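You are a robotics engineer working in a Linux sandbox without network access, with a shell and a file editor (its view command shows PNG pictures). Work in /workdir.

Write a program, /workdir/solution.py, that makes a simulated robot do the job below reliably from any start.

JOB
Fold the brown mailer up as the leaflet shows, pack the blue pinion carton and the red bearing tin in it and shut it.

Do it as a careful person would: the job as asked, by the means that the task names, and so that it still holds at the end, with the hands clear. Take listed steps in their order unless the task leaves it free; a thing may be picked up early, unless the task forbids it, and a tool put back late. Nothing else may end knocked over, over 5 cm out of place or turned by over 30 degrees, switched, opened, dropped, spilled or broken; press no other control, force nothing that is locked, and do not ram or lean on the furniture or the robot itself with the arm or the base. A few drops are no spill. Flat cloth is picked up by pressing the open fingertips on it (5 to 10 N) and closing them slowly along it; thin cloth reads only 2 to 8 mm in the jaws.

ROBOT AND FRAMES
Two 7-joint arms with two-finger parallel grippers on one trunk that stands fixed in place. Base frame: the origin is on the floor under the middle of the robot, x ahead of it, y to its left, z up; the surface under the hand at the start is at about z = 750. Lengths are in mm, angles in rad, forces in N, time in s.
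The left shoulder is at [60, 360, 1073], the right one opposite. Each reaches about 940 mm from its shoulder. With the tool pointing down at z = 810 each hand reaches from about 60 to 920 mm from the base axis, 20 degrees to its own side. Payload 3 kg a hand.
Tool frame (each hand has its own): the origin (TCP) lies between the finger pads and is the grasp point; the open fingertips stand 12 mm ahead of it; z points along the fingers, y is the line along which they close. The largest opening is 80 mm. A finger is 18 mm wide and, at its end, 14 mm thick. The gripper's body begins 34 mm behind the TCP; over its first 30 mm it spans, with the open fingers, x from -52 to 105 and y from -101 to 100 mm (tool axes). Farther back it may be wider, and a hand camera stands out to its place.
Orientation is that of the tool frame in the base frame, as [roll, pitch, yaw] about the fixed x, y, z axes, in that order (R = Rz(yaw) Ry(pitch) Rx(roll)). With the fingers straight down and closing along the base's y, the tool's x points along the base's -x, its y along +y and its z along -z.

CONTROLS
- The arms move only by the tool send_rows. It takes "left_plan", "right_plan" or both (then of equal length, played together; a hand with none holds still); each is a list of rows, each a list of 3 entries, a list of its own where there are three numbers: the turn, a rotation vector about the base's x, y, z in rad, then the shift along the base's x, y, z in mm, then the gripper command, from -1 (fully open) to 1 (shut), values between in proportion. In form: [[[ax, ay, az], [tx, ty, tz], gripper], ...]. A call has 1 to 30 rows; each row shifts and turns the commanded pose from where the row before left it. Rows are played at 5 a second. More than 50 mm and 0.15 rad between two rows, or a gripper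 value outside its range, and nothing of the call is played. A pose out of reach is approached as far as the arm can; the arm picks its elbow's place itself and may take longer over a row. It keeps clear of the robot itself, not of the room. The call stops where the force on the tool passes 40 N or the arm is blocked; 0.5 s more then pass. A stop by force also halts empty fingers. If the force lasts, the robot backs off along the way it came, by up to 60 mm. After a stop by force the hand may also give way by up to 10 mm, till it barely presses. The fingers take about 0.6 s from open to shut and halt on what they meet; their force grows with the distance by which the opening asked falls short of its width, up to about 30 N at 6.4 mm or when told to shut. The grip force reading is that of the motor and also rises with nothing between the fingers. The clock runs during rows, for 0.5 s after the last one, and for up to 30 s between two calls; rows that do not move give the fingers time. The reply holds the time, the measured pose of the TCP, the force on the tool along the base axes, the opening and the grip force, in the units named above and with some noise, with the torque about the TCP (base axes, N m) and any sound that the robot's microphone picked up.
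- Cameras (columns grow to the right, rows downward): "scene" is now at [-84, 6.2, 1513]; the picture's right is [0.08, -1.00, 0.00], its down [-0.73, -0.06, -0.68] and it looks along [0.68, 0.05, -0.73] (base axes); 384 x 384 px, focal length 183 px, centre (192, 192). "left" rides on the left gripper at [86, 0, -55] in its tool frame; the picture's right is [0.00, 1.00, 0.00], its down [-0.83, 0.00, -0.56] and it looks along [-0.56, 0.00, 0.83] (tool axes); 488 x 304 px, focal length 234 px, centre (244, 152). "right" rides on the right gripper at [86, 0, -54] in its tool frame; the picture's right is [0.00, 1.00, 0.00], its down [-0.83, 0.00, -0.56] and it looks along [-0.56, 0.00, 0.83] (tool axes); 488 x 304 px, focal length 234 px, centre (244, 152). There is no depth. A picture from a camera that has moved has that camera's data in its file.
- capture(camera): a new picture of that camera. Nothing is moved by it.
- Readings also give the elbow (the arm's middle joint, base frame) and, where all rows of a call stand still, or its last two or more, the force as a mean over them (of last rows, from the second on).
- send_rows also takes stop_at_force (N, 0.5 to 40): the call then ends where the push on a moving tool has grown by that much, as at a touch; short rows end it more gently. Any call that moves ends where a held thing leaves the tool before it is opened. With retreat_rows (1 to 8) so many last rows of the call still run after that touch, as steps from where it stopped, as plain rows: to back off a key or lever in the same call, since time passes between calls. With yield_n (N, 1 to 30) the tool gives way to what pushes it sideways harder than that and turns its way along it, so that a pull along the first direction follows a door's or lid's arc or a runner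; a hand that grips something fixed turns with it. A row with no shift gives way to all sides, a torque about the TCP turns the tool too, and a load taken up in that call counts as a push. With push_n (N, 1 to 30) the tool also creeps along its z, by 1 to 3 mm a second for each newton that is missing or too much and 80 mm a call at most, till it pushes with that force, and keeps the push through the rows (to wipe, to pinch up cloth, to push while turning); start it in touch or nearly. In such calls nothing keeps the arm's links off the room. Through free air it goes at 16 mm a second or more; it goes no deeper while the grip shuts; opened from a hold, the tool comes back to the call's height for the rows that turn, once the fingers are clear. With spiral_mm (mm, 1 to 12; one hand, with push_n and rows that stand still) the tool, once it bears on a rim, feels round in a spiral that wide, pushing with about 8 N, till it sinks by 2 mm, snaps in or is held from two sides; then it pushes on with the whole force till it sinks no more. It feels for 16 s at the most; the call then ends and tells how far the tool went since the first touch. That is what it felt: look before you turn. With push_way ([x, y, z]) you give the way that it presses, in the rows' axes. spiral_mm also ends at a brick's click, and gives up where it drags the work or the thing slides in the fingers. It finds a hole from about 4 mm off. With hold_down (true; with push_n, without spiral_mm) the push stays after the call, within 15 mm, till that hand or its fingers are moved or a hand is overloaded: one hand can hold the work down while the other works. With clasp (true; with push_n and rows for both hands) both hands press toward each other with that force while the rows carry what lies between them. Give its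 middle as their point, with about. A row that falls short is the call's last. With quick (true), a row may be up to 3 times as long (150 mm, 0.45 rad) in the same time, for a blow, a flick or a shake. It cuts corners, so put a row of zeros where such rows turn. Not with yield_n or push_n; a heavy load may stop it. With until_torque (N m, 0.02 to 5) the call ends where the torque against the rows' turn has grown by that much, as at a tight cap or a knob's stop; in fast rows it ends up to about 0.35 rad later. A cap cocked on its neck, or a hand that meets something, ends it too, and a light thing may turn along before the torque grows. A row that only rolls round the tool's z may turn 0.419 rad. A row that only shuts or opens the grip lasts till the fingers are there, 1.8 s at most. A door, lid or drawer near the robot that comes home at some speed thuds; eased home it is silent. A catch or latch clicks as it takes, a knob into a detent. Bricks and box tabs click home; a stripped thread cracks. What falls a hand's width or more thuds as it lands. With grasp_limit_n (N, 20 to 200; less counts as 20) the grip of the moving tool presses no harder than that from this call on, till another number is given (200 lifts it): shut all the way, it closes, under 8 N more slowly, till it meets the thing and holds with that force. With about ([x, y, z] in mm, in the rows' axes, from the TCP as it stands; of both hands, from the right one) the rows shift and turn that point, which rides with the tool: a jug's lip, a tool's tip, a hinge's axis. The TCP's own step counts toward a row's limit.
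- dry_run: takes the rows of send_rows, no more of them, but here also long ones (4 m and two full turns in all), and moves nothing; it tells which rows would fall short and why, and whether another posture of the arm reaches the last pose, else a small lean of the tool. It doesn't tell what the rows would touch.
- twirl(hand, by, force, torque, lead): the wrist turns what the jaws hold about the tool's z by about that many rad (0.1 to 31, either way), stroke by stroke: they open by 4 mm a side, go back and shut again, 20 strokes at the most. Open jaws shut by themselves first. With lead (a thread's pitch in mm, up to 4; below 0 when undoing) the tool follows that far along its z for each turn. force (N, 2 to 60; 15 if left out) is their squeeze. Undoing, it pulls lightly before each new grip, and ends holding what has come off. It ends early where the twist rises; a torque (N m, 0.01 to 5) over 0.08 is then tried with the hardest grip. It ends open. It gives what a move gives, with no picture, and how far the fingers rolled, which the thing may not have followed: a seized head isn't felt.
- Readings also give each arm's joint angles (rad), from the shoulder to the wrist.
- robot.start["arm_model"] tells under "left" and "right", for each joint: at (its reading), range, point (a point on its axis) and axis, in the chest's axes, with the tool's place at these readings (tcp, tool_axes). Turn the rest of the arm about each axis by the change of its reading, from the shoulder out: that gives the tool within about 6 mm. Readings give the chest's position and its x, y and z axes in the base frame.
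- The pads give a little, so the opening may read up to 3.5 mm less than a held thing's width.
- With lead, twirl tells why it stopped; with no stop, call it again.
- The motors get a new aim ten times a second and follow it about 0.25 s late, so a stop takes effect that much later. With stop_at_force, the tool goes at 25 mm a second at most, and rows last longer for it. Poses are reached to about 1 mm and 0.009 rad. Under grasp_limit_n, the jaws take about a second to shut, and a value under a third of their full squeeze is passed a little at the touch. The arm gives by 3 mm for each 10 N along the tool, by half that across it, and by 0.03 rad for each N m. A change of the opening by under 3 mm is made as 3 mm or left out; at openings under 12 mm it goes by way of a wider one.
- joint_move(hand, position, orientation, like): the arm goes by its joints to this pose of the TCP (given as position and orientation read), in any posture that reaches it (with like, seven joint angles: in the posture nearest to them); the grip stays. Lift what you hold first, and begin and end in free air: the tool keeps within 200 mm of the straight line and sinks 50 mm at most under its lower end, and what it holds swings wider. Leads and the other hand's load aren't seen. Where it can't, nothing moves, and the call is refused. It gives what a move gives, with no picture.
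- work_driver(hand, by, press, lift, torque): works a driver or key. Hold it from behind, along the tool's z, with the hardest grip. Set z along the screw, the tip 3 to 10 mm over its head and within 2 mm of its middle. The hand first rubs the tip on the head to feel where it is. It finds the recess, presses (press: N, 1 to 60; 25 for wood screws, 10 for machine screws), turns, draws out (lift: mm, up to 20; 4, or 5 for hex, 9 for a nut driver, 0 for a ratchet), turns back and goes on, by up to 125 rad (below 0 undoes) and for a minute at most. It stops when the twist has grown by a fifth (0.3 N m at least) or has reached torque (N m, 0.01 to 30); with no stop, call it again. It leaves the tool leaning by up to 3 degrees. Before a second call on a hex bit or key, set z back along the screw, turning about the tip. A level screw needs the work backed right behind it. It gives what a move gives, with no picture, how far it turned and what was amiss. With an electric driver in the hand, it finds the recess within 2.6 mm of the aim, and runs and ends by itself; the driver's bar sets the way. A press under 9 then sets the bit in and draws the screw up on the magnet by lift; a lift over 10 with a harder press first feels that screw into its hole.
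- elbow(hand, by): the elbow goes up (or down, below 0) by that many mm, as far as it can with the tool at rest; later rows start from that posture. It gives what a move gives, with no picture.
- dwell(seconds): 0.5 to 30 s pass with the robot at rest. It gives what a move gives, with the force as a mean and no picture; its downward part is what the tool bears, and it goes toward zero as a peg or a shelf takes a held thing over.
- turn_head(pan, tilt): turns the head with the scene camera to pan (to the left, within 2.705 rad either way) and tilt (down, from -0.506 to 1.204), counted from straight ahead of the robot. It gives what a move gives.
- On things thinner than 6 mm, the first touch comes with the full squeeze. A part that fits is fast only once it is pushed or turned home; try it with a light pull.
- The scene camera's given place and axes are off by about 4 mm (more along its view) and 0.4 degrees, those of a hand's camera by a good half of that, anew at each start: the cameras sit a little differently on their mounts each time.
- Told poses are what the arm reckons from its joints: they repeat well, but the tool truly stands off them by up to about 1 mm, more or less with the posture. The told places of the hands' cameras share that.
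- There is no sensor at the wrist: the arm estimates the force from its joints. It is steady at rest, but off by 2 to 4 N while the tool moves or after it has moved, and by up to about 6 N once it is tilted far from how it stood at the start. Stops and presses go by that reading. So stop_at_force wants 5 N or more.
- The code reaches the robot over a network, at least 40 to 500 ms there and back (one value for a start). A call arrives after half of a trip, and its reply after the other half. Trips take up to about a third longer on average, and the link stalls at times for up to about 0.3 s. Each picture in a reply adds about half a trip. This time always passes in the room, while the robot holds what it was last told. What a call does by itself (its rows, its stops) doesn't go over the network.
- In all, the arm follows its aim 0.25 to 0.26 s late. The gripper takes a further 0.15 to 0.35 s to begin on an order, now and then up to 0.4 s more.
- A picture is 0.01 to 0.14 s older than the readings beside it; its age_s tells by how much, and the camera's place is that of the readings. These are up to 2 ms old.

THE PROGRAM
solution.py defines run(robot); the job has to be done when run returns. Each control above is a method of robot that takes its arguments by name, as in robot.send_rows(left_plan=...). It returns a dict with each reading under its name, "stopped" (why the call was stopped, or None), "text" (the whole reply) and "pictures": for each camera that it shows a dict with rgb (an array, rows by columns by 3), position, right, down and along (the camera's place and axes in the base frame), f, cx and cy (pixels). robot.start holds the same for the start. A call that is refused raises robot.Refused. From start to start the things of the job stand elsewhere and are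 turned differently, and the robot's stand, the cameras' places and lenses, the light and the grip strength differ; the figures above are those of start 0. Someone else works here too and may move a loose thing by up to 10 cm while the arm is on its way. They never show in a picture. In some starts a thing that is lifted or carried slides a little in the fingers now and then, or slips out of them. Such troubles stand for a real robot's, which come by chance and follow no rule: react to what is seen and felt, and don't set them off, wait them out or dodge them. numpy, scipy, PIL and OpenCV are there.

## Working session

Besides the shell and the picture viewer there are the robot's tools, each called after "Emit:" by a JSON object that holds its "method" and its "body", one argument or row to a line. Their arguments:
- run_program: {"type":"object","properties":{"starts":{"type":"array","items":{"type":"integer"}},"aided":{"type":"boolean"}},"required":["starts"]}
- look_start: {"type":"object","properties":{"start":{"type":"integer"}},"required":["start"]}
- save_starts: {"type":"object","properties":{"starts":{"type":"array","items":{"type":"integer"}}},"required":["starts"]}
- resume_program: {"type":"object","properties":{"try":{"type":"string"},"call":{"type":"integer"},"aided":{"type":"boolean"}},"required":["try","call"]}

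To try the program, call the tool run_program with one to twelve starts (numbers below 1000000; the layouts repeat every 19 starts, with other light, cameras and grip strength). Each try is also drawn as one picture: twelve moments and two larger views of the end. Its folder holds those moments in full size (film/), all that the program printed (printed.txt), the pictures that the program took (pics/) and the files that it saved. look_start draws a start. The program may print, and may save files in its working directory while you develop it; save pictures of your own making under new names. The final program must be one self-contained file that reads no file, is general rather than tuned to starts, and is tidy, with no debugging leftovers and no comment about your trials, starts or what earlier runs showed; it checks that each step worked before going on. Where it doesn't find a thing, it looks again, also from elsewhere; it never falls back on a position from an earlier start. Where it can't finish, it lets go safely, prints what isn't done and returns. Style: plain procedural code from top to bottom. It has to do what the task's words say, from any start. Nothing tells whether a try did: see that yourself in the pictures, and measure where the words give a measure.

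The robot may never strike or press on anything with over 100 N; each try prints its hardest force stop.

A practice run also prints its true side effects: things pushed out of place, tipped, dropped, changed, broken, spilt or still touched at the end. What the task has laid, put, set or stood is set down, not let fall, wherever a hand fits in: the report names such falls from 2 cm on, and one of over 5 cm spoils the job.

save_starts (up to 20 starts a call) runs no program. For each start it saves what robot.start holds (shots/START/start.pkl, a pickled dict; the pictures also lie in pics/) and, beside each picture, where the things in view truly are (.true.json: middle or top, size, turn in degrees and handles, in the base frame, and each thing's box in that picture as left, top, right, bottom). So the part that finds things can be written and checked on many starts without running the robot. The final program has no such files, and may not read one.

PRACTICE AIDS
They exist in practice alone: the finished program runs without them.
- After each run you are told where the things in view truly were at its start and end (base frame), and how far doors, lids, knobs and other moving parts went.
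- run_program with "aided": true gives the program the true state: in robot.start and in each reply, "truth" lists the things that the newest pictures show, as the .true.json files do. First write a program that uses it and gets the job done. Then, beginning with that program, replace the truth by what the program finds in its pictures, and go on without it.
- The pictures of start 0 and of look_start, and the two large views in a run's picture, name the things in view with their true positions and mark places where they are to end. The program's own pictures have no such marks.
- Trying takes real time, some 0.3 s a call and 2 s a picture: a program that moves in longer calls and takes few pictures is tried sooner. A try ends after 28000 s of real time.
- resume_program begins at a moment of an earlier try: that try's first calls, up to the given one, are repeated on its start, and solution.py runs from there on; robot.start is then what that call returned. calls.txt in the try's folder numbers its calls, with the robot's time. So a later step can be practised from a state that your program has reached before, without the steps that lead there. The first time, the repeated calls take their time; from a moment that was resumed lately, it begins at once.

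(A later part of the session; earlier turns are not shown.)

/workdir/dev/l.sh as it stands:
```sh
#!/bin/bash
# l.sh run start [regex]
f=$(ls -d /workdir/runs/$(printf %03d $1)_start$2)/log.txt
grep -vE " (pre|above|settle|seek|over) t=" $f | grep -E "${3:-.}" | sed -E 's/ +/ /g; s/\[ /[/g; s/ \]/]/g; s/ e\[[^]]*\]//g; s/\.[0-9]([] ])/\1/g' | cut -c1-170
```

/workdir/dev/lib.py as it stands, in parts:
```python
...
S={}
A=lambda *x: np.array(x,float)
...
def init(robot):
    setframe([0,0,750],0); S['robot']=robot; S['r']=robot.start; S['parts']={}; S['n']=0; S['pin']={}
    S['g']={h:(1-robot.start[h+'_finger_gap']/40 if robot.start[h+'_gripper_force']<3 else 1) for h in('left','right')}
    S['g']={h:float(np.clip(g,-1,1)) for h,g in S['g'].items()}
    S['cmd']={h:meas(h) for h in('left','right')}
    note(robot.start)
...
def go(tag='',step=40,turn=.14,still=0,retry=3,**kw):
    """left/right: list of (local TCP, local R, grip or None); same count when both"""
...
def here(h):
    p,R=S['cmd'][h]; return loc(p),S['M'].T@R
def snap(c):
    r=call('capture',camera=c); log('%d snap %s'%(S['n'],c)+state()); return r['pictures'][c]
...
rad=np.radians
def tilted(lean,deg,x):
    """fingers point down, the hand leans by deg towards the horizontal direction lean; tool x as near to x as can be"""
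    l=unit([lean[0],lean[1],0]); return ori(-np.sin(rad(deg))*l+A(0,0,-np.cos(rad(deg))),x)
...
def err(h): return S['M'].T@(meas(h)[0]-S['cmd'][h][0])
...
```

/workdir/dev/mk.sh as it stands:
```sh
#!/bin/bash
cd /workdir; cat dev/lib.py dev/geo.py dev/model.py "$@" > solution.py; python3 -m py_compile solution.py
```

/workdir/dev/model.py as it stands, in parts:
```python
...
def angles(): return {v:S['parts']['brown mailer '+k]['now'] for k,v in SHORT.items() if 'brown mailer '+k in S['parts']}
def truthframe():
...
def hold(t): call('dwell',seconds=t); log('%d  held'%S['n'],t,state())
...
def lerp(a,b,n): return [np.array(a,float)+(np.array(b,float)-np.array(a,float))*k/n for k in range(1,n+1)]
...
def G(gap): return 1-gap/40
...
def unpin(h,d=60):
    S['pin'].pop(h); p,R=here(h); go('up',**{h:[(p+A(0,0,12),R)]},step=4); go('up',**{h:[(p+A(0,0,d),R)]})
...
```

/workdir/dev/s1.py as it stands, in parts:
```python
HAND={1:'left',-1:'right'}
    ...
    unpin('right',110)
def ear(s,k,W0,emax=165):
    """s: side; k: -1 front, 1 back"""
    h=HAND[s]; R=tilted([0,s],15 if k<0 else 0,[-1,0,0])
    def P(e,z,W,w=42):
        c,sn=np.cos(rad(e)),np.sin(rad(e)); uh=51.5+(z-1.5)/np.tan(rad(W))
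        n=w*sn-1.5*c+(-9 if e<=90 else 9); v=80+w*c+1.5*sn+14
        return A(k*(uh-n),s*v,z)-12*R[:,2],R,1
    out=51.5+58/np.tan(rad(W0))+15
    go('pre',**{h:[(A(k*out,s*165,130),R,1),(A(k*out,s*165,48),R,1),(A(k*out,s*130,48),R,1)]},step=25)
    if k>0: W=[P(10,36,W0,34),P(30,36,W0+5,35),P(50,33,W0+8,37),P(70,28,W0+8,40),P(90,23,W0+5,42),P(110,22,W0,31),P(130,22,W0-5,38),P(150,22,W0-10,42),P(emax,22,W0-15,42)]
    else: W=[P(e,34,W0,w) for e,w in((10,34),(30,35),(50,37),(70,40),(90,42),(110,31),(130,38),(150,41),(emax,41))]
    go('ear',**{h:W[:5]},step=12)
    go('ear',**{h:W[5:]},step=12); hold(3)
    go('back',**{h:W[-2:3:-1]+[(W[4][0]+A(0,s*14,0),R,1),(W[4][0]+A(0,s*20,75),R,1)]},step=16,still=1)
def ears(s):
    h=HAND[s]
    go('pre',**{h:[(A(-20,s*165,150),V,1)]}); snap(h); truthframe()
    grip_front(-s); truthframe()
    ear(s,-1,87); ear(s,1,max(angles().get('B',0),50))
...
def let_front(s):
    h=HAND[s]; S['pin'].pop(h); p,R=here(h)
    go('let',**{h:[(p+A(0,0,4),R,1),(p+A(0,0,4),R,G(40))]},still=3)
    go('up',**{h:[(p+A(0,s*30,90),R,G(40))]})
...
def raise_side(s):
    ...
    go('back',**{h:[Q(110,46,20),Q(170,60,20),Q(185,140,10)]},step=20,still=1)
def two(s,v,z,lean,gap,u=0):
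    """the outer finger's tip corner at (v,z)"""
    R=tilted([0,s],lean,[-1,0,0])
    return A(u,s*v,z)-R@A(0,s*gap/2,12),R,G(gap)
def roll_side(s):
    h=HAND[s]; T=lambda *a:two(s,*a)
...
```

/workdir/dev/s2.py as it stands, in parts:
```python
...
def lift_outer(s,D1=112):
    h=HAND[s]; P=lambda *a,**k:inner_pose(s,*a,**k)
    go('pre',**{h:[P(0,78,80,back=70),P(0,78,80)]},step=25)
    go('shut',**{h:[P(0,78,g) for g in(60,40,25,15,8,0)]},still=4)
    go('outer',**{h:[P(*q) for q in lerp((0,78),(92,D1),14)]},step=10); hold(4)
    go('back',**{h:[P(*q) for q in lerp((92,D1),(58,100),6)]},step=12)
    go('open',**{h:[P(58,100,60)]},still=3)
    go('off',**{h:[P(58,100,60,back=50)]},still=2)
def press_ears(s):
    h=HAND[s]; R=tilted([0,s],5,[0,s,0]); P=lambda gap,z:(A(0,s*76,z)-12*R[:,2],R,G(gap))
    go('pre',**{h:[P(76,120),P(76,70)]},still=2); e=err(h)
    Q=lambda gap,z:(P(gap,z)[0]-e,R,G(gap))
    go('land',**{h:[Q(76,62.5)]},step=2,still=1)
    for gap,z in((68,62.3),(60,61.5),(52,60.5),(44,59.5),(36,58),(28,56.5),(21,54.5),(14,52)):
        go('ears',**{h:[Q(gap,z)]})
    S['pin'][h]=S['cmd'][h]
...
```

```bash
cd /workdir; dev/l.sh 24 5 | sed -E 's/tuck=20 //; s/lw=-1 //;s/rw=-1 //' | cut -c1-190; ls runs/024_start5/pics; grep -i -o '"sound[^,]*' runs/024_start5/calls.jsonl | sort | uniq -c
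```

```text
frame 433 -7 -3 n=10 res 0.5
2 let t=307 r p[-54 -52 55] F[-0 -0 0.] g39 F=75 B=54 lfe=95 rfe=96 lbe=100 rbe=97 lO=50 lI=44 | -0 0 1 y-0 t0
3 up t=309 r p[-54 -82 140] F[-0 -0 0] g39 F=75 B=54 lfe=95 rfe=96 lbe=100 rbe=97 lO=50 lI=44 | -0 0 1 y-0 t0
5 land t=313 r p[0 -76. 75] F[-1 -0 4] g75 F=75 B=55 lfe=95 rfe=96 lbe=100 rbe=98 lO=50 lI=44 Lid=-49 | -0 0 2 y-0 t0
6 ears t=315 r p[0 -76 74] F[-0 -1. 3] g67 F=77 B=59 lfe=95 rfe=96 lbe=100 rbe=98 lO=50 lI=44 Lid=-49 | -0 0 1 y-0 t0
7 ears t=316 r p[0 -76 74] F[0. -0 3] g59 F=79 B=61 lfe=95 rfe=96 lbe=100 rbe=98 lO=50 lI=44 Lid=-49 | -0 0 1 y-0 t0
8 ears t=318 r p[0 -76 73] F[-0 -1 5] g51 F=82 B=64 lfe=95 rfe=95 lbe=100 rbe=98 lO=50 lI=45 Lid=-49 | -0 0 1 y-0 t0
9 ears t=320 r p[0 -77 72] F[0 -1 4] g44 F=85 B=68 lfe=95 rfe=95 lbe=100 rbe=97 lO=50 lI=45 Lid=-49 | -0 0 1 y-0 t0
10 ears t=322 r p[0 -76 71] F[-0 -2. 6] g36 F=88 B=71 lfe=95 rfe=95 lbe=100 rbe=97 lO=50 lI=45 Lid=-48 | -0 0 1 y-0 t0
11 ears t=323 r p[0 -77 70] F[-0 -2 5] g28 F=92 B=75 rfe=95 lbe=100 rbe=97 lO=50 lI=45 Lid=-48 | -0 0 1 y-0 t0
12 ears t=325 r p[0 -77 69] F[-0 -1 1] g21 STOP stopped in row 1 (right hand): limit at 40 N ; reset F=93 B=72 lfe=95 rfe=95 lbe=100 rbe=97 lO=50 lI=45 rO=1 Lid=-48 rw=-1
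13 ears t=327 r p[-0 -76 69] F[-1. -1 3] g20 F=81 B=71 lfe=95 rfe=96 lbe=100 rbe=98 lO=50 lI=45 rO=1 Lid=-48 | 1 0 1 y1 t0
14 ears t=328 r p[-0 -76 67] F[1. -0 3] g13 F=81 B=70 lfe=95 rfe=96 lbe=100 rbe=97 lO=50 lI=45 rO=1 Lid=-48 | 1 0 1 y1 t0
15 snap right F=81 B=70 rfe=96 lbe=100 rbe=97 lO=50 lI=45 rO=1 Lid=-48 | 1 0 1 y1 t0
17 roll t=335 l p[0 75 80] F[-1. -1. 1] g59 F=83 B=69 lfe=95 rfe=103 lbe=100 rbe=98 lO=82 lI=68 rO=2 | -1 -4 4 y-0 t2
 CLEARANCE roll 9.45567838899288
18 roll t=339 l p[2 64 69] F[-4 8 15] g44 F=83 B=68 lfe=95 rfe=98 lbe=100 rbe=93 lO=81 lI=107 | 0 -9 1 y-1 t0
 CLEARANCE roll 11.275492199138556
19 roll t=342 l p[3. 63 68] F[-7 4 31] g42 F=83 B=68 lfe=95 rfe=98 lbe=102 rbe=92 lO=83 lI=110 | 0 -8 1 y-1 t0
20 roll t=343 l p[3 63 67] F[-1 -0 1] g43 STOP stopped in row 4 (left hand): limit at 45 N (hand on the other arm); reset F=82 B=68 lfe=94 rfe=97 lbe=101 rbe=91 lO=84 lI=
 CLEARANCE repin 5.999390703703174
21 repin t=345 r p[1. -78 66] F[1 -7 6.] g13 F=83 B=68 lfe=94 rfe=100 lbe=96 rbe=93 lO=83 lI=109 rO=1 | 1 -8 1 y-1 t0
 CLEARANCE roll 8.833223444326752
22 roll t=348 l p[4 65 68] F[-2 -1. 1] g39 STOP stopped in row 9 (left hand): limit at 46 N (hand on the other arm); reset F=83 B=69 lfe=95 rfe=97 lbe=102 rbe=92 lO=85 lI
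 CLEARANCE repin 7.646830822854267
23 repin t=349 r p[0 -77 66] F[2. -5. 4] g13 F=82 B=69 lfe=95 rfe=99 lbe=102 rbe=93 lO=87 lI=114 rO=1 | 1 -6 1 y-1 t0
 CLEARANCE roll 9.733724412564758
24 roll t=352 l p[4 67. 68] F[0 0 1] g38 STOP stopped in row 8 (left hand): limit at 45 N (hand on the other arm); reset F=83 B=70 lfe=95 rfe=96 lbe=102 rbe=92 lO=89 lI=1
 CLEARANCE repin 8.630019354269288
25 repin t=353 r p[-0 -77 66] F[3 -1 6.] g13 F=82 B=69 lfe=95 rfe=97 lbe=96 rbe=92 lO=86 lI=114 | 2 -8 1 y-1 t0
26 pinch t=355 l p[4 67 69] F[-0 0 0] g34 STOP stopped in row 2 (left hand): limit at 46 N (hand on the other arm); reset F=83 B=70 lfe=98 rfe=92 lbe=103 rbe=91 lO=89 lI=
 CLEARANCE repin 8.726895145394584
27 repin t=356 r p[-0 -77 67] F[1 -2 3] g13 F=83 B=69 lfe=95 rfe=92 lbe=101 rbe=91 lO=87 lI=112 | 2 -4 1 y-1 t0
28 pinch t=358 l p[6 68 71] F[1. 1 3] g26 STOP stopped in row 4 (left hand): limit at 52 N (hand on the other arm); reset F=83 B=70 lfe=110 rfe=89 lbe=109 rbe=93 lO=91 lI
 CLEARANCE repin 8.710807715985338
29 repin t=359 r p[-0 -77 67.] F[2 -2 4] g13 F=84 B=70 lfe=95 rfe=88 lbe=102 rbe=93 lO=88 lI=114 rO=1 | 3 -3 1 y-2 t0
30 pinch t=361 l p[5 68 68] F[-0 0 -0] g38 STOP stopped in row 4 (left hand): limit at 47 N (hand on the other arm); reset F=83 B=71 lfe=103 rfe=87 lbe=105 rbe=93 lO=88 l
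 CLEARANCE repin 9.378423248418613
31 repin t=362 r p[0 -77 67] F[0 -3 4] g13 F=84 B=70 lfe=95 rfe=88 lbe=100 rbe=94 lO=89 lI=113 rO=1 | 4 -2 1 y-2 t0
32 pinch t=364 l p[7 69 67] F[-1. 1 1] g31 STOP stopped in row 5 (left hand): limit at 51 N ; reset F=84 B=70 lfe=101 rfe=87 lbe=98 rbe=94 lO=89 lI=117 rO=1 |
 CLEARANCE repin 10.256907086614946
33 repin t=365 r p[0 -76 67] F[2 -1 4] g13 F=84 B=70 lfe=95 rfe=87 lbe=98 rbe=94 lO=89 lI=120 rO=1 | 5 -2 1 y-2 t0
34 pinch t=366 l p[7 70. 65.] F[-0 0 0] g38 STOP stopped in row 2 (left hand): limit at 47 N ; reset F=84 B=70 lfe=95 rfe=85 lbe=99 rbe=94 lO=89 lI=113 rO=1 |
35 repin t=368 r p[0 -76 67] F[1 -1 3] g13 F=83 B=70 lfe=95 rfe=86 lbe=99 rbe=94 lO=89 lI=119 rO=1 | 5 -0 1 y-2 t0
36 pinch t=369 l p[7 71. 66.] F[-2. -0. 2] g37 STOP stopped in row 5 (left hand): limit at 50 N ; reset F=82 B=70 lfe=95 rfe=85 lbe=96 rbe=94 lO=87 lI=112 rO=1 rw=-
37 repin t=371 r p[-0 -76 67] F[1 0 3] g13 F=82 B=69 lfe=95 rfe=85 lbe=96 rbe=94 lO=88 lI=120 | 5 -0 1 y-3 t0
38 pinch t=372 l p[8 73 64] F[-0 0 0] g37 STOP stopped in row 5 (left hand): limit at 51 N ; reset F=82 B=69 lfe=91 rfe=88 lbe=88 rbe=94 lO=86 lI=120 rO=1 | 4
39 repin t=374 r p[-0 -76. 67] F[1 -1 3] g13 F=81 B=69 lfe=91 rfe=89 lbe=88 rbe=94 lO=87 lI=122 rO=1 | 4 -1 2 y-3 t0
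40 pinch t=376 l p[6 76 54] F[7 -6 26] g12 F=81 B=68 lfe=90 rfe=90 lbe=90 rbe=93 lO=90 lI=124 rO=1 | 3 -1 1 y-3 t0
41 seat t=379 l p[3 78 44] F[4 -2 19] g10 F=81 B=68 lfe=90 rfe=89 lbe=90 rbe=92 lO=90 lI=122 rO=1 | 3 -1 1 y-2 t0
42 snap left F=81 B=68 lfe=90 rfe=89 lbe=90 rbe=92 lO=90 lT=54 lI=122 rO=1 | 3 -1 1 y-2 t0
43 held 3 F=81 B=68 lfe=90 rfe=89 lbe=90 rbe=92 lO=90 lT=55 lI=122 rO=1 | 3 -1 1 y-2 t0
44 open t=386 l p[4 78 44] F[0 0. -0] g40 F=82 B=67 lfe=89 rfe=83 lbe=89 rbe=92 lO=88 lT=40 lI=108 | 3 4 1 y-3 t0
45 up t=388 l p[-0. 81 104] F[-1 1 -0] g39 F=82 B=66 lfe=89 rfe=82 lbe=85 rbe=93 lO=51 lT=30 lI=72 rO=1 | 0 6 1 y-2 t0
46 snap left F=82 B=66 lfe=89 rfe=82 lbe=85 rbe=93 lO=51 lT=30 lI=72 rO=1 | 0 6 1 y-2 t0
47 up t=391 r p[-0 -76 78] F[-0 -0 0.] g13 F=75 B=66 lfe=89 rfe=82 lbe=85 rbe=93 lO=51 lT=30 lI=72 rO=1 | 0 6 1 y-2 t0
48 up t=392 r p[-0 -76 126] F[0 -0 -1.] g13 F=75 B=66 lfe=89 rfe=82 lbe=85 rbe=93 lO=51 lT=30 lI=72 rO=1 | 0 6 1 y-2 t0
49 snap right F=75 B=66 lfe=89 rfe=82 lbe=85 rbe=93 lO=51 lT=30 lI=72 rO=1 | 0 6 1 y-2 t0
169_right.json
169_right.png
199_left.json
199_left.png
203_left.json
203_left.png
207_right.json
207_right.png
```

```bash
cd /workdir; sed -n '130,139p' runs/023_start5/calls.txt | cut -c1-120; cat >> dev/s2.py <<'E'
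def right_back(s):
    h=HAND[s]; R=tilted([0,s],10,[0,s,0]); P=lambda u,z:(A(u,s*77,z)-12*R[:,2],R,1)
    go('pre',**{h:[P(0,120),P(48,110),P(48,70)]},still=2); e=err(h)
    Q=lambda u,z:(P(u,z)[0]-e,R,1)
    go('land',**{h:[Q(48,62)]},step=2,still=1)
    for u,z in((42,61.8),(36,61),(30,59.7),(25,58.3),(21,57)):
        go('drag',**{h:[Q(u,z)]},step=3,retry=0)
    S['pin'][h]=S['cmd'][h]
E
cat > dev/e15.py <<'E'

def run(robot):
    init(robot); truthframe(); S['pin']['right']=(S['cmd']['right'][0]-A(0,0,4),S['cmd']['right'][1]); S['g']['left']=G(6)
    p,R=here('left'); go('pinch',left=[(p,R,G(6))],still=3)
    let_front(-1); snap('right'); right_back(-1); snap('left')
    p,R=here('left')
    for k in(2,4,6): go('seat',left=[(p-A(0,0,k),R)],step=1,still=2)
    go('pinch',left=[(p-A(0,0,4),R,1)],still=3)
    go('open',left=[(p,R,G(40))],still=3); go('up',left=[(p+A(0,0,70),R)],still=3); snap('left')
    unpin('right'); snap('right')
E
dev/mk.sh dev/s1.py dev/s2.py dev/e15.py
```

```text
130 332.9 s send_rows
131 334.3 s send_rows
132 337.4 s send_rows
133 339.9 s send_rows
134 342.4 s send_rows
135 343.0 s capture
136 354.2 s dwell
137 356.4 s send_rows
138 358.5 s send_rows
139 359.0 s capture
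```

Emit:
{"method": "resume_program", "body": {
  "try": "023_start5",
  "call": 134,
  "aided": true
}}

```text
start 5: the program ran to its end; ended at 379 s after 22 calls; force stops 5, the hardest at 50 N; side effects: none; picture: runs/025_start5/film.png
truly, at the start (base frame, mm): brown mailer middle [434.0, -8.0, 751.0], turned -94.0 degrees; blue pinion carton middle [538.0, 269.0, 759.0], turned 21.0 degrees; brown mailer inside top [438.0, -8.0, 753.0], turned -94.0 degrees; red bearing tin middle [535.0, -203.0, 758.0], turned -56.0 degrees; brown mailer left inner wall middle [447.0, 172.0, 751.0], turned to -0.0 degrees (shut 90.0, open 0.0); brown mailer left wall top middle [444.0, 140.0, 751.0], turned to -0.0 degrees (shut 90.0, open 0.0); brown mailer left back ear middle [521.0, 89.0, 751.0], turned to 0.0 degrees (shut 90.0, open 0.0); brown mailer left outer wall middle [442.0, 106.0, 751.0], turned to -0.0 degrees (shut 90.0, open 0.0); brown mailer left lid wing middle [603.0, 75.0, 751.0], turned to 0.0 degrees (shut 90.0, open 0.0); brown mailer right lid wing middle [589.0, -113.0, 751.0], turned to 0.0 degrees (shut 90.0, open 0.0); parts scale middle [665.0, -500.0, 759.0], turned -90.0 degrees; yellow club t-shirt middle [511.0, 462.0, 802.0], its own corners (two of the hem, then the upper outer ends) [[631.0, 483.0, 805.0], [628.0, 418.0, 800.0], [541.0, 391.0, 801.0], [545.0, 534.0, 803.0]], the middle of its top edge [636.0, 462.0, 799.0], 27% lying open; brown mailer right back ear middle [507.0, -116.0, 751.0], turned to 0.0 degrees (shut 90.0, open 0.0); brown mailer right inner wall middle [421.0, -188.0, 751.0], turned to -0.0 degrees (shut 90.0, open 0.0); brown mailer left front ear middle [361.0, 100.0, 751.0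], turned to -0.0 degrees (shut 90.0, open 0.0); folded yellow club t-shirt middle [531.0, 469.0, 781.0], turned -89.0 degrees
truly, at the end (base frame, mm): brown mailer middle [430.0, -6.0, 751.0], turned -97.0 degrees; blue pinion carton middle [538.0, 269.0, 759.0], turned 21.0 degrees; brown mailer inside top [434.0, -6.0, 753.0], turned -97.0 degrees; red bearing tin middle [535.0, -203.0, 758.0], turned -56.0 degrees; brown mailer left inner wall middle [440.0, 88.0, 820.0], turned to 70.1 degrees (shut 90.0, open 0.0); brown mailer left wall top middle [443.0, 114.0, 803.0], turned to 31.7 degrees (shut 90.0, open 0.0); brown mailer left front ear middle [402.0, 79.0, 785.0], turned to 87.2 degrees (shut 90.0, open 0.0); brown mailer left back ear middle [481.0, 70.0, 787.0], turned to 86.7 degrees (shut 90.0, open 0.0); brown mailer left outer wall middle [441.0, 95.0, 776.0], turned to 52.6 degrees (shut 90.0, open 0.0); brown mailer right back ear middle [463.0, -87.0, 787.0], turned to 97.3 degrees (shut 90.0, open 0.0); brown mailer right lid wing middle [541.0, -114.0, 824.0], turned to -1.2 degrees (shut 90.0, open 0.0); brown mailer right front ear middle [384.0, -79.0, 785.0], turned to 96.1 degrees (shut 90.0, open 0.0); brown mailer front wall middle [371.0, 1.0, 781.0], turned to 74.8 degrees (shut 90.0, open 0.0); brown mailer back wall middle [493.0, -13.0, 780.0], turned to 67.1 degrees (shut 90.0, open 0.0); brown mailer left lid wing middle [562.0, 74.0, 824.0], turned to -1.2 degrees (shut 90.0, open 0.0); brown mailer lid middle [551.0, -20.0, 824.0], turned to -47.7 degrees (shut 90.0, open 0.0)
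truly, parts that move: brown mailer left inner wall turns from 90 (shut) to 0 (open) degrees: -0 at the start, -0 to 123.5 on the way, 70.1 at the end; brown mailer left wall top turns from 90 (shut) to 0 (open) degrees: -0 at the start, -1.2 to 57.1 on the way, 31.7 at the end; brown mailer left back ear turns from 90 (shut) to 0 (open) degrees: 0 at the start, 0 to 102.8 on the way, 86.7 at the end; brown mailer left outer wall turns from 90 (shut) to 0 (open) degrees: -0 at the start, -0 to 92.4 on the way, 52.6 at the end; brown mailer left lid wing turns from 90 (shut) to 0 (open) degrees: 0 at the start, -1.3 to 0 on the way, -1.2 at the end; brown mailer right lid wing turns from 90 (shut) to 0 (open) degrees: 0 at the start, -1.3 to 0 on the way, -1.2 at the end; brown mailer right back ear turns from 90 (shut) to 0 (open) degrees: 0 at the start, 0 to 99.6 on the way, 97.3 at the end; brown mailer right inner wall turns from 90 (shut) to 0 (open) degrees: -0 at the start, -0 to -0 on the way, -0 at the end
```

```bash
cd /workdir; dev/l.sh 25 5 | sed -E 's/tuck=20 //; s/lw=-1 //;s/rw=-1 //' | cut -c1-190; ls runs/025_start5/pics
```

```text
frame 433 -7 -2 n=12 res 0.5
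1 pinch t=344 l p[1 79 36] F[-0 0 0.] g10 F=86 B=64 lfe=90 rfe=96 lbe=90 rbe=97 lO=90 lT=54 lI=122 Lid=-48 | -0 -0 2 y-0 t0
2 let t=347 r p[-55. -51 54.] F[-1. -0 0] g39 F=86 B=64 lfe=90 rfe=96 lbe=90 rbe=97 lO=90 lT=54 lI=123 Lid=-48 | -0 -0 1 y-0 t0
3 up t=348 r p[-55 -81 139] F[-0 -0 0] g39 F=86 B=64 lfe=90 rfe=96 lbe=90 rbe=97 lO=90 lT=54 lI=123 Lid=-48 | -0 -0 1 y-0 t0
4 snap right F=86 B=64 lfe=90 rfe=96 lbe=90 rbe=97 lO=90 lT=54 lI=123 Lid=-48 | -0 -0 1 y-0 t0
6 land t=354 r p[48 -78 74] F[-0 -0 5] g0 F=86 B=65 lfe=90 rfe=96 lbe=90 rbe=97 lO=90 lT=53 lI=123 Lid=-48 | -0 -0 1 y-0 t0
7 drag t=356 r p[43 -79 75.] F[3 0. 4] g0 F=86 B=65 lfe=90 rfe=96 lbe=90 rbe=96 lO=90 lT=53 lI=123 Lid=-48 | -2 -1 1 y-1 t0
8 drag t=357 r p[38 -79 74] F[4. -0 4] g0 F=86 B=65 lfe=90 rfe=96 lbe=90 rbe=97 lO=90 lT=53 lI=123 Lid=-48 | -2 0 1 y-1 t0
9 drag t=359 r p[32 -79. 73] F[4 -0 6.] g0 F=86 B=65 lfe=90 rfe=96 lbe=90 rbe=97 lO=90 lT=53 lI=123 Lid=-48 | -3 0 1 y-2 t0
10 drag t=360 r p[28 -78 73] F[4 -0 8] g0 F=86 B=65 lfe=90 rfe=96 lbe=90 rbe=99 lO=90 lT=53 lI=123 Lid=-48 | -3 0 1 y-2 t0
11 drag t=362 r p[24 -79. 73.] F[6 -0 10] g0 F=86 B=65 lfe=90 rfe=96 lbe=90 rbe=99 lO=90 lT=54 lI=123 Lid=-48 | -4 0 1 y-2 t0
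12 snap left F=86 B=65 lfe=90 rfe=96 lbe=90 rbe=99 lO=90 lT=54 lI=122 Lid=-48 | -4 0 1 y-2 t0
13 seat t=364 l p[0 79 36] F[-3 2 5] g10 F=86 B=65 lfe=90 rfe=96 lbe=90 rbe=99 lO=90 lT=55 lI=122 Lid=-48 | -4 -1 1 y-2 t0
14 seat t=367 l p[0 79 36] F[-4 3 10] g10 F=86 B=65 lfe=90 rfe=96 lbe=90 rbe=99 lO=90 lT=55 lI=122 Lid=-48 | -4 -1 1 y-3 t0
15 seat t=369 l p[0 79 36] F[-6 5 15] g10 F=86 B=65 lfe=90 rfe=96 lbe=90 rbe=99 lO=90 lT=56 lI=122 Lid=-48 | -4 -1 1 y-3 t0
16 pinch t=370 l p[0 79 35] F[-5 6 11] g9 F=86 B=65 lfe=90 rfe=96 lbe=90 rbe=100 lO=90 lT=57 lI=122 Lid=-48 | -4 -1 1 y-3 t0
17 open t=372 l p[0 78 36.] F[-0 -0 0] g40 F=78 B=67 lfe=89 rfe=96 lbe=89 rbe=99 lO=89 lT=44 lI=112 Lid=-48 | -4 1 2 y-3 t0
18 up t=374 l p[0 78 106] F[-0 -0 -0] g39 F=75 B=68 lfe=87 rfe=96 lbe=87 rbe=100 lO=53 lT=32 lI=70 Lid=-48 | -3 1 2 y-4 t1
19 snap left F=75 B=68 lfe=87 rfe=96 lbe=87 rbe=100 lO=53 lT=32 lI=70 rO=1 Lid=-48 | -3 1 2 y-4 t1
20 up t=377 r p[21 -78 80] F[0. -0 0] g0 F=75 B=67 lfe=87 rfe=96 lbe=87 rbe=97 lO=53 lT=32 lI=70 rO=1 Lid=-48 | -3 1 1 y-4 t0
21 up t=378 r p[21 -78 128] F[0 0 -1] g0 F=75 B=67 lfe=87 rfe=96 lbe=87 rbe=97 lO=53 lT=32 lI=70 Lid=-48 | -3 1 1 y-4 t0
22 snap right F=75 B=67 lfe=87 rfe=96 lbe=87 rbe=97 lO=53 lT=32 lI=70 Lid=-48 | -3 1 1 y-4 t0
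180_right.json
180_right.png
189_left.json
189_left.png
196_left.json
196_left.png
200_right.json
200_right.png
```

```bash
cd /workdir; python3 - <<'E'
s=open('dev/s1.py').read()
s=s.replace("def ear(s,k,W0,emax=165):","def ear(s,k,W0,emax=152):")
s=s.replace("P(110,22,W0,31),P(130,22,W0-5,38),P(150,22,W0-10,42),P(emax,22,W0-15,42)]","P(110,22,W0+2,31),P(125,22,W0,36),P(140,22,W0-3,40),P(emax,22,W0-6,42)]")
s=s.replace("(110,31),(130,38),(150,41),(emax,41))","(110,31),(125,36),(140,40),(emax+2,41))")
s=s[:s.index('def two(')]+'''def two(s,v,z,lean,gap,u=0):
    """the outer finger's tip corner at (v,z)"""
    R=tilted([0,s],lean,[-1,0,0])
    return A(u,s*v,z)-R@A(0,s*gap/2,12),R,G(gap)
'''
open('dev/s1.py','w').write(s)
s=open('dev/s2.py').read()
s=s[:s.index('def press_ears')].replace('D1=112','D1=106')+'''def P1(W): return 51.5+63.2*np.cos(rad(W+22.3)),1.5+63.2*np.sin(rad(W+22.3))
def press_ears(s,Wend=90):
    h=HAND[s]; R=tilted([0,s],14,[0,s,0]); an=angles(); F0,B0=an['F'],an['B']
    v=80-24*np.sin(rad((an[h[0]+'fe']+an[h[0]+'be'])/2-90))
    off=max(7,(P1(F0)[0]+P1(B0)[0])/2-39)
    def P(F,B,dz):
        (a,za),(b,zb)=P1(F),P1(B)
        return A((b-a)/2,s*v,(za+zb)/2+dz)-12*R[:,2],R,G(a+b-2*off)
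    go('pre',**{h:[P(F0,B0,50),P(F0,B0,5)]},still=2); e=err(h)
    Q=lambda *a:(P(*a)[0]-e,*P(*a)[1:])
    go('land',**{h:[Q(F0,B0,-2.5)]},step=2,still=1)
    for F,B in lerp((F0,B0),(Wend,Wend),5):
        go('ears',**{h:[Q(F,B,-2.5)]},still=1)
    go('ears',**{h:[Q(Wend,Wend,-6)]},step=1,still=1)
    S['pin'][h]=S['cmd'][h]
def roll_side(s):
    h=HAND[s]; T=lambda *a:two(s,*a)
    go('pre',**{h:[T(170,130,20,60),T(175,60,45,60),T(150,42,55,66)]},step=25)
    go('roll',**{h:[T(120,42,55,66),T(100,43,55,66),T(86,43,55,66)]},step=8,still=1)
    go('roll',**{h:[T(86,43,38,60),T(86,43,25,53),T(86,43,10,46)]},step=5,turn=.08,still=1)
    for z,l,gap in((39,6,39),(34,3,32),(30,0,24),(27,0,16)):
        go('roll',**{h:[T(86,z,l,gap)]},step=3,still=2,retry=0)
    go('pinch',**{h:[T(85,27,0,9)]},still=4)
    go('pinch',**{h:[T(85,27,0,6)]},still=4)
    go('seat',**{h:[T(85,23,0,6)]},step=1,still=2)
'''
open('dev/s2.py','w').write(s)
E
cat > dev/e15.py <<'E'

def run(robot):
    init(robot); truthframe()
    ears(-1); let_front(1); go('pre',left=[(A(-40,200,160),V,1)]); ears(1)
    raise_side(1); lift_outer(1)
    go('pre',left=[(A(0,170,170),V,G(60))])
    let_front(-1); snap('right'); truthframe(); press_ears(-1); snap('right'); roll_side(1); snap('left'); hold(3)
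    p,R=here('left'); go('open',left=[(p,R,G(40))],still=3); go('up',left=[(p+A(0,0,70),R)],still=3); snap('left')
    unpin('right'); snap('right')
E
dev/mk.sh dev/s1.py dev/s2.py dev/e15.py; sed -n '55,59p' runs/022_start5/calls.txt
```

```text
55 139.5 s send_rows
56 142.9 s send_rows
57 144.8 s send_rows
58 145.3 s capture
59 148.7 s send_rows
```

Emit:
{"method": "resume_program", "body": {
  "try": "022_start5",
  "call": 56,
  "aided": true
}}

```text
start 5: the program ran to its end; ended at 352 s after 86 calls; force stops 1, the hardest at 45 N; side effects: spares mailer left side is still touched; spares mailer left inner is still touched; picture: runs/026_start5/film.png
truly, at the start (base frame, mm): brown mailer middle [434.0, -8.0, 751.0], turned -94.0 degrees; blue pinion carton middle [538.0, 269.0, 759.0], turned 21.0 degrees; brown mailer inside top [438.0, -8.0, 753.0], turned -94.0 degrees; red bearing tin middle [535.0, -203.0, 758.0], turned -56.0 degrees; brown mailer left inner wall middle [447.0, 172.0, 751.0], turned to -0.0 degrees (shut 90.0, open 0.0); brown mailer left wall top middle [444.0, 140.0, 751.0], turned to -0.0 degrees (shut 90.0, open 0.0); brown mailer left back ear middle [521.0, 89.0, 751.0], turned to 0.0 degrees (shut 90.0, open 0.0); brown mailer left outer wall middle [442.0, 106.0, 751.0], turned to -0.0 degrees (shut 90.0, open 0.0); brown mailer left lid wing middle [603.0, 75.0, 751.0], turned to 0.0 degrees (shut 90.0, open 0.0); brown mailer right lid wing middle [589.0, -113.0, 751.0], turned to 0.0 degrees (shut 90.0, open 0.0); parts scale middle [665.0, -500.0, 759.0], turned -90.0 degrees; yellow club t-shirt middle [511.0, 462.0, 802.0], its own corners (two of the hem, then the upper outer ends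) [[631.0, 483.0, 805.0], [628.0, 418.0, 800.0], [541.0, 391.0, 801.0], [545.0, 534.0, 803.0]], the middle of its top edge [636.0, 462.0, 799.0], 27% lying open; brown mailer right back ear middle [507.0, -116.0, 751.0], turned to 0.0 degrees (shut 90.0, open 0.0); brown mailer right inner wall middle [421.0, -188.0, 751.0], turned to -0.0 degrees (shut 90.0, open 0.0); brown mailer left front ear middle [361.0, 100.0, 751.0], turned to -0.0 degrees (shut 90.0, open 0.0); folded yellow club t-shirt middle [531.0, 469.0, 781.0], turned -89.0 degrees
truly, at the end (base frame, mm): brown mailer middle [435.0, -13.0, 793.0], turned -93.0 degrees; blue pinion carton middle [538.0, 269.0, 759.0], turned 21.0 degrees; brown mailer inside top [439.0, -13.0, 794.0], turned -93.0 degrees; red bearing tin middle [535.0, -203.0, 758.0], turned -56.0 degrees; brown mailer left outer wall middle [441.0, 82.0, 846.0], turned to 38.8 degrees (shut 90.0, open 0.0); brown mailer left inner wall middle [440.0, 73.0, 882.0], turned to 118.7 degrees (shut 90.0, open 0.0); brown mailer left wall top middle [442.0, 101.0, 874.0], turned to -6.9 degrees (shut 90.0, open 0.0); brown mailer left front ear middle [402.0, 56.0, 852.0], turned to 84.9 degrees (shut 90.0, open 0.0); brown mailer left back ear middle [479.0, 52.0, 852.0], turned to 83.2 degrees (shut 90.0, open 0.0); brown mailer right front ear middle [393.0, -98.0, 799.0], turned to 87.8 degrees (shut 90.0, open 0.0); brown mailer right back ear middle [470.0, -103.0, 799.0], turned to 87.0 degrees (shut 90.0, open 0.0); brown mailer front wall middle [375.0, -19.0, 820.0], turned to 74.8 degrees (shut 90.0, open 0.0); brown mailer back wall middle [496.0, -26.0, 820.0], turned to 70.3 degrees (shut 90.0, open 0.0); brown mailer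 right outer wall middle [429.0, -122.0, 761.0], turned to 10.4 degrees (shut 90.0, open 0.0); brown mailer lid middle [552.0, -44.0, 864.0], turned to -48.7 degrees (shut 90.0, open 0.0); brown mailer right lid wing middle [547.0, -133.0, 833.0], turned to -1.2 degrees (shut 90.0, open 0.0)
truly, parts that move: brown mailer left inner wall turns from 90 (shut) to 0 (open) degrees: -0 at the start, -0 to 131.9 on the way, 118.7 at the end; brown mailer left wall top turns from 90 (shut) to 0 (open) degrees: -0 at the start, -29 to 8.7 on the way, -6.9 at the end; brown mailer left back ear turns from 90 (shut) to 0 (open) degrees: 0 at the start, 0 to 157.5 on the way, 83.2 at the end; brown mailer left outer wall turns from 90 (shut) to 0 (open) degrees: -0 at the start, -0.1 to 90.5 on the way, 38.8 at the end; brown mailer left lid wing turns from 90 (shut) to 0 (open) degrees: 0 at the start, -1.5 to 0.1 on the way, -1.3 at the end; brown mailer right lid wing turns from 90 (shut) to 0 (open) degrees: 0 at the start, -2.4 to 0 on the way, -1.2 at the end; brown mailer right back ear turns from 90 (shut) to 0 (open) degrees: 0 at the start, 0 to 151.6 on the way, 87 at the end; brown mailer right inner wall turns from 90 (shut) to 0 (open) degrees: -0 at the start, -0 to -0 on the way, 0 at the end
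```

```bash
cd /workdir; dev/l.sh 26 5 | grep -vE " (ready|touch|down|hold|held|up) " | sed -E 's/tuck=2. //; s/lw=-1 //;s/rw=-. //; s/Lid=-.. //' | cut -c1-160; ls runs/026_start5/pics
```

```text
frame 434 -7 -3 n=9 res 0.7
2 snap right | -0 0 1 y0 t0
frame 434 -7 -2 n=7 res 0.8
frame 433 -7 -3 n=13 res 0.5
7 ear t=160 r p[-20 -99 46] F[-1 -0 -0] g0 F=87 B=66 rfe=86 | 1 0 2 y0 t0
8 ear t=162 r p[-24 -62. 46] F[1. -0 0] g0 F=87 B=66 rfe=153 | 0 0 2 y0 t0
10 back t=169 r p[-20 -119 120] F[-0 -0 -0] g0 F=87 B=66 rfe=88 | 0 0 2 y0 t0
12 ear t=176 r p[31 -104 44] F[0 -1 0] g9 STOP stopped in row 10 (right hand): limit at 45 N ; reset F=87 B=92 rfe=88 rbe=70 rT=1 | 1 8 2 y1 t0
13 repin t=177 l p[-53 57 54] F[-1 8 18.] g2 F=87 B=89 rfe=88 rbe=67 rT=1 | 1 5 1 y1 t0
14 ear t=179 r p[27 -96 36] F[0 -3 4] g0 F=87 B=90 rfe=88 rbe=104 rT=1 | 1 5 1 y1 t0
 CLEARANCE ear 10.643556579555616
15 ear t=181 r p[34 -57 34] F[0 -1 0.] g0 F=87 B=64 rfe=88 rbe=152 rT=1 | 1 4 1 y1 t0
17 back t=188 r p[26 -115 109] F[-0 -0 0] g0 F=87 B=59 rfe=88 rbe=87 rT=1 | 1 3 2 y1 t0
18 let t=190 l p[-54 53 53] F[0 -0 0] g39 F=75 B=60 rfe=88 rbe=87 rT=1 | 0 1 1 y0 t0
22 snap left B=60 rfe=88 rbe=87 rT=1 | 0 1 1 y0 t0
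frame 434 -6 -3 n=10 res 0.6
frame 436 -7 -3 n=13 res 0.7
27 ear t=212 l p[-20. 97 45] F[-1 0 0] g0 F=86 B=60 lfe=90 rfe=88 rbe=87 rT=1 | 1 0 2 y-1 t0
28 ear t=214 l p[-24 59 45] F[-0 1 -1] g0 F=86 B=60 lfe=154 rfe=88 rbe=87 rT=1 | -0 -0 2 y-1 t0
30 back t=222 l p[-20 117 120] F[-1 0 0] g0 F=86 B=60 lfe=88 rfe=88 rbe=87 rT=1 | -0 -0 1 y0 t0
32 ear t=228 l p[28 93 34] F[-0 1 0] g0 F=87 B=78 lfe=88 rfe=88 lbe=114 rbe=87 rT=1 lw=-2 | 0 -1 1 y-1 t0
 CLEARANCE ear 9.978473095335788
33 ear t=230 l p[36 56 34.] F[-2 0 -0] g0 F=87 B=61 lfe=88 rfe=88 lbe=158 rbe=87 rT=1 lw=-2 | 0 -1 1 y-1 t0
35 back t=237 l p[28 114 110] F[-0 0 -0] g0 F=86 B=61 lfe=88 rfe=88 lbe=91 rbe=87 rT=1 lw=-2 | 0 -1 1 y-1 t0
37 snap left F=86 B=61 lfe=88 rfe=88 lbe=91 rbe=87 rT=1 | -0 -0 1 y0 t0
frame 435 -7 -3 n=13 res 0.7
 table at 0.60
41 bite t=249 l p[-28 219 13] F[-0 3 0] g11 F=86 B=61 lfe=88 rfe=88 lbe=91 rbe=87 rT=1 | 0 0 1 y-1 t0
42 bite t=250 l p[-28 219. 13] F[0 6 0] g11 F=86 B=61 lfe=88 rfe=88 lbe=91 rbe=87 rT=1 | 0 -1 1 y-1 t0
44 lift t=255 l p[-28 187. 64] F[-4. 8 14] g11 F=86 B=61 lfe=88 rfe=88 lbe=91 rbe=87 lT=1 lI=63 rT=1 | 0 -2 2 y-1 t0
45 let t=258 l p[-29. 224 17] F[0 0 -0] g11 F=86 B=61 lfe=88 rfe=88 lbe=91 rbe=87 lT=1 lI=30 rT=1 | 0 -1 1 y-1 t0
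46 fold t=262 l p[-28 100 56] F[-1 0 -0] g11 F=86 B=61 lfe=88 rfe=88 lbe=91 rbe=87 lO=7 lT=9 lI=132 rT=1 | 1 -2 1 y-1 t0
48 back t=268 l p[-29 196 150] F[-0 -0 -0] g11 F=86 B=61 lfe=88 rfe=88 lbe=91 rbe=87 lO=2 lT=1 lI=75 rT=1 | 1 -1 1 y0 t0
50 shut t=276 l p[0 159 47] F[-0 1 -0] g2 F=86 B=61 lfe=88 rfe=88 lbe=91 rbe=87 lO=2 lT=1 lI=75 rT=1 | 1 -1 1 y0 t0
51 outer t=280 l p[0 69 112] F[-0 3 -0] g2 F=86 B=61 lfe=92 rfe=88 lbe=91 rbe=87 lO=90 lI=16 rT=1 | 1 -1 2 y-1 t0
53 back t=287 l p[0 109 104.] F[-1 -0 -3] g2 F=87 B=61 lfe=88 rfe=88 lbe=91 rbe=87 lO=60 lI=40 rT=1 | 1 -1 2 y0 t0
54 open t=289 l p[0 109 104.] F[-1 0 -1] g60 F=86 B=61 lfe=88 rfe=88 lbe=91 rbe=87 lO=50 lI=41 rT=1 | 1 -1 1 y0 t0
55 off t=291 l p[-0 100 153.] F[0 0 -2.] g60 F=86 B=61 lfe=88 rfe=88 lbe=91 rbe=87 lO=50 lI=41 rT=1 | 0 -1 1 y0 t0
57 let t=295 r p[-54 -54 53] F[-0 -0 -0] g39 F=75 B=61 lfe=88 rfe=88 lbe=91 rbe=87 lO=50 lI=41 rT=1 | 0 -1 1 y0 t0
59 snap right F=75 lfe=88 rfe=88 lbe=91 rbe=87 lO=50 lI=41 rT=1 | 0 -1 1 y0 t0
frame 436 -7 -3 n=10 res 0.6
61 land t=302 r p[8. -83 74] F[0 -1 4] g78 F=75 B=61 rfe=87 rbe=87 lO=50 lI=41 rT=1 | -0 -0 1 y0 t0
62 ears t=304 r p[7. -83 74] F[0 -0 3] g67 F=75 B=66 rfe=87 rbe=86 lO=50 lI=41 rT=1 | -0 -0 2 y0 t0
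63 ears t=305 r p[4 -83 74] F[0 -1 3] g59 F=75 B=72 rfe=87 rbe=86 lO=50 lI=41 rT=1 | -0 -0 2 y0 t0
64 ears t=307 r p[2 -83 73] F[0 -0 4] g49 F=75 B=79 rfe=87 rbe=86 lI=41 rT=1 | -0 1 2 y0 t0
65 ears t=308 r p[1 -83 72] F[-0 0 5] g39 F=75 B=84 rfe=87 rbe=86 lI=41 rT=1 | -0 1 2 y-1 t0
66 ears t=310 r p[0 -84. 70] F[-0 0 6] g30 F=75 B=89 rfe=87 rbe=86 lI=41 rT=1 | -0 -0 2 y-1 t0
67 ears t=312 r p[0 -83 70.] F[-0 -0 12] g30 F=76 B=89 rfe=87 rbe=86 lI=41 rT=1 | -0 -0 2 y-1 t0
68 snap right F=76 B=89 rfe=87 rbe=86 lI=41 rT=1 | -0 -0 1 y-1 t0
70 roll t=319 l p[-0 76 77] F[-2. 2 2] g66 B=89 lfe=89 rfe=87 lbe=91 rbe=86 lO=89 lT=-4 lI=23 rT=1 | -0 -0 1 y-1 t0
71 roll t=323 l p[0 65 60] F[-1 5 5] g48 F=75 B=90 lfe=88 rfe=88 lbe=91 rbe=87 lO=85 lT=-5 lI=82 rT=1 | -0 -0 1 y-1 t0
72 roll t=325 l p[0 67 58.] F[-4 5 12] g45 F=75 B=90 lfe=88 rfe=88 lbe=91 rbe=88 lO=84 lT=-15 lI=99 rT=1 | -0 -0 1 y-1 t0
73 roll t=327 l p[0 70 52] F[-4 7 16] g42 F=75 B=90 lfe=88 rfe=88 lbe=91 rbe=88 lO=81 lT=-29 lI=121 rT=1 | 1 -0 1 y-1 t0
74 roll t=329 l p[0 75 43] F[-2 9 8] g40 F=75 B=90 lfe=88 rfe=88 lbe=91 rbe=88 lO=76 lT=-22 lI=128 rT=1 | 1 -0 1 y-1 t0
75 roll t=331 l p[0 78 42] F[-3 5 11] g39 F=75 B=90 lfe=86 rfe=89 lbe=91 rbe=89 lO=73 lT=-19 lI=129 rT=1 | 1 -1 1 y-1 t0
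76 pinch t=333 l p[0 78 42] F[-2. 1 7] g39 F=75 B=90 lfe=84 rfe=89 lbe=91 rbe=89 lO=72 lT=-19 lI=129 rT=1 | 1 -1 1 y-1 t0
77 pinch t=335 l p[0 78 41] F[-1 -1 6] g39 F=75 B=90 lfe=83 rfe=89 lbe=91 rbe=89 lO=72 lT=-19 lI=129 rT=1 | 1 -1 1 y-1 t0
78 seat t=338 l p[0 78 41] F[-4 -0 16] g39 F=76 B=90 lfe=83 rfe=89 lbe=91 rbe=89 lO=72 lT=-18 lI=128 rT=1 | 1 -1 1 y-1 t0
79 snap left F=76 B=90 lfe=83 rfe=89 lbe=91 rbe=89 lO=72 lT=-18 lI=128 rT=1 | 1 -1 1 y-1 t0
81 open t=345 l p[1 80 41] F[-2. 3 0] g42 F=75 B=90 lfe=85 rfe=89 lbe=91 rbe=89 lO=68 lT=-12 lI=115 rT=1 | -0 -1 1 y-1 t0
83 snap left F=76 B=91 lfe=85 rfe=102 lbe=90 rbe=111 lO=44 lT=-13 lI=116 rO=23 rT=1 | -1 6 34 y0 t23
86 snap right F=75 B=70 lfe=85 rfe=88 lbe=83 rbe=87 lO=39 lT=-7 lI=119 rO=10 | -1 -5 43 y0 t19
081_right.json
081_right.png
106_left.json
106_left.png
125_left.json
125_left.png
150_right.json
150_right.png
160_right.json
160_right.png
173_left.json
173_left.png
177_left.json
177_left.png
180_right.json
180_right.png
```

```bash
cd /workdir; python3 - <<'E'
s=open('dev/s1.py').read()
a=s.index("    if k>0: W=[P(10,36"); b=s.index("    else: W=[P(e,34")
s=s[:a]+"    if k>0: W=[P(10,34,W0,34),P(30,36,W0+3,35),P(50,39,W0+4,37),P(70,41,W0+4,40),P(90,41,W0+3,42),P(110,39,W0+2,31),P(125,35,W0+1,36),P(140,31,W0,40),P(emax,27,W0-2,42)]\n"+s[b:]
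open('dev/s1.py','w').write(s)
s=open('dev/s2.py').read()
s=s[:s.index('def press_ears')]+'''def press_ears(s,Wend=89):
    h=HAND[s]; R0=tilted([0,s],14,[0,s,0]); an=angles(); F0,B0=an['F'],an['B']
    v=80-24*np.sin(rad((an[h[0]+'fe']+an[h[0]+'be'])/2-90))
    def P(F,B,dz,tilt=0):
        (a,za),(b,zb)=P1(F),P1(B); R=Rot.from_rotvec([0,np.arctan2(za+tilt-zb,a+b),0]).as_matrix()@R0
        return A((b-a)/2,s*v,(za+tilt+zb)/2+dz)-12*R[:,2],R,G(a+b-14)
    def shifted(B,dz,tilt):
        p,R,g=P(F0,F0,dz,tilt); return p+A(P1(B)[0]-P1(F0)[0],0,P1(B)[1]-P1(F0)[1]),R,g
    go('pre',**{h:[shifted(B0,50,5),shifted(B0,5,5)]},still=2); e=err(h)
    E=lambda w:(w[0]-e,*w[1:])
    go('land',**{h:[E(shifted(B0,-2.5,5))]},step=2,still=1)
    go('back',**{h:[E(shifted(B,-2.5,5)) for B in np.linspace(B0,F0,4)]},step=3,still=1)
    go('level',**{h:[E(P(F0,F0,-3.5))]},turn=.02,still=1)
    for W in np.linspace(F0,Wend,5)[1:]:
        go('ears',**{h:[E(P(W,W,-3.5))]},still=1)
    go('ears',**{h:[E(P(Wend,Wend,-6))]},step=1,still=1)
    S['pin'][h]=S['cmd'][h]
def roll_pose(s,O,D,zo,r=40,vo=None):
    f=lambda a:A(np.cos(rad(a)),np.sin(rad(a)))
    T=np.interp(D-O,[0,110,130,150,170,180],[0,8,22,45,72,88])
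    vi,zi=A(83.2,1.5)+61*f(O)+6.9*f(O+T)+r*f(D)+1.5*f(D-90)
    zo=min(zo,zi); vo=vo or 85.7+(zo-1.5)/np.tan(rad(O))+(90-O)/5
    return two(s,vo,zo,np.degrees(np.arctan2(zi-zo,vo-vi)),np.hypot(vo-vi,zi-zo))
def roll_side(s):
    h=HAND[s]; T=lambda *a:two(s,*a); P=lambda *a,**k:roll_pose(s,*a,**k)
    p,R,g=P(60,105,38)
    go('pre',**{h:[(p+A(0,s*60,70),R,g),(p+A(0,s*50,0),R,g)]},step=25)
    go('roll',**{h:[(p+A(0,s*20,0),R,g),P(60,105,38),P(70,115,42),P(80,125,46),P(90,138,50)]},step=8,still=1)
    go('roll',**{h:[P(90,D,50) for D in(150,162,174,186,198)]},step=5,turn=.1,still=1)
    for D in(210,222,236,250,262):
        go('roll',**{h:[P(90,D,50)]},step=3,still=2,retry=0)
    go('pinch',**{h:[T(85,24,0,9)]},still=4)
    go('pinch',**{h:[T(85,24,0,6)]},still=4)
    go('seat',**{h:[T(85,20,0,6)]},step=1,still=2)
'''
open('dev/s2.py','w').write(s)
E
dev/mk.sh dev/s1.py dev/s2.py dev/e15.py; python3 - <<'E'
import runpy,numpy as np
g=runpy.run_path('/workdir/solution.py')
for q in [(60,105,38),(70,115,42),(80,125,46),(90,138,50),(90,162,50),(90,186,50),(90,210,50),(90,236,50),(90,262,50)]:
    p,R,gg=g['roll_pose'](1,*q); pts=g['handpts'](p,R,gg); print(q,p,round(np.degrees(np.arccos(-R[2,2]))),round(40*(1-gg)),pts[:,2].min().round(),pts[:,1].min().round())
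E
```

```text
(60, 105, 38) [  0.  122.3  69.7] 85 62 -31.0 107.0
(70, 115, 42) [  0.  109.2  74.9] 77 62 -17.0 87.0
(80, 125, 46) [ 0.  95.3 78.5] 68 60 -3.0 67.0
(90, 138, 50) [ 0.  79.9 80.3] 56 57 15.0 45.0
(90, 162, 50) [ 0.  72.9 75.9] 39 53 38.0 16.0
(90, 186, 50) [ 0.  68.4 69.5] 21 46 44.0 -14.0
(90, 210, 50) [ 0.  66.  62.2] 1 40 50.0 -38.0
(90, 236, 50) [ 0.  70.4 47.4] 0 31 35.0 -34.0
(90, 262, 50) [ 0.  77.6 36.9] 0 16 25.0 -26.0
```

```bash
cd /workdir; python3 - <<'E'
s=open('dev/s2.py').read()
a=s.index("def roll_pose"); b=s.index("    go('roll',**{h:[P(90,D,50) for")
s=s[:a]+'''def roll_pose(s,O,D,r=38):
    f=lambda a:A(np.cos(rad(a)),np.sin(rad(a)))
    T=np.interp(D-O,[0,110,130,150,170,180],[0,8,22,45,72,88])
    vi,zi=A(83.2,1.5)+61*f(O)+6.9*f(O+T)+r*f(D)+1.5*f(D-90)
    if D<138: return two(s,vi+32,zi-45,55,55)
    zo=min(50,zi); vo=85.7
    return two(s,vo,zo,np.degrees(np.arctan2(zi-zo,vo-vi)),np.hypot(vo-vi,zi-zo))
def roll_side(s):
    h=HAND[s]; T=lambda *a:two(s,*a); P=lambda *a,**k:roll_pose(s,*a,**k)
    p,R,g=P(52,95)
    go('pre',**{h:[(p+A(0,s*50,70),R,g),(p+A(0,s*40,3),R,g)]},step=25)
    go('roll',**{h:[P(52,95),P(60,105),P(70,115),P(80,126),P(90,138)]},step=8,still=1)
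'''+s[b:].replace('P(90,D,50)','P(90,D)')
open('dev/s2.py','w').write(s)
E
dev/mk.sh dev/s1.py dev/s2.py dev/e15.py
```

```text
(no output)
```

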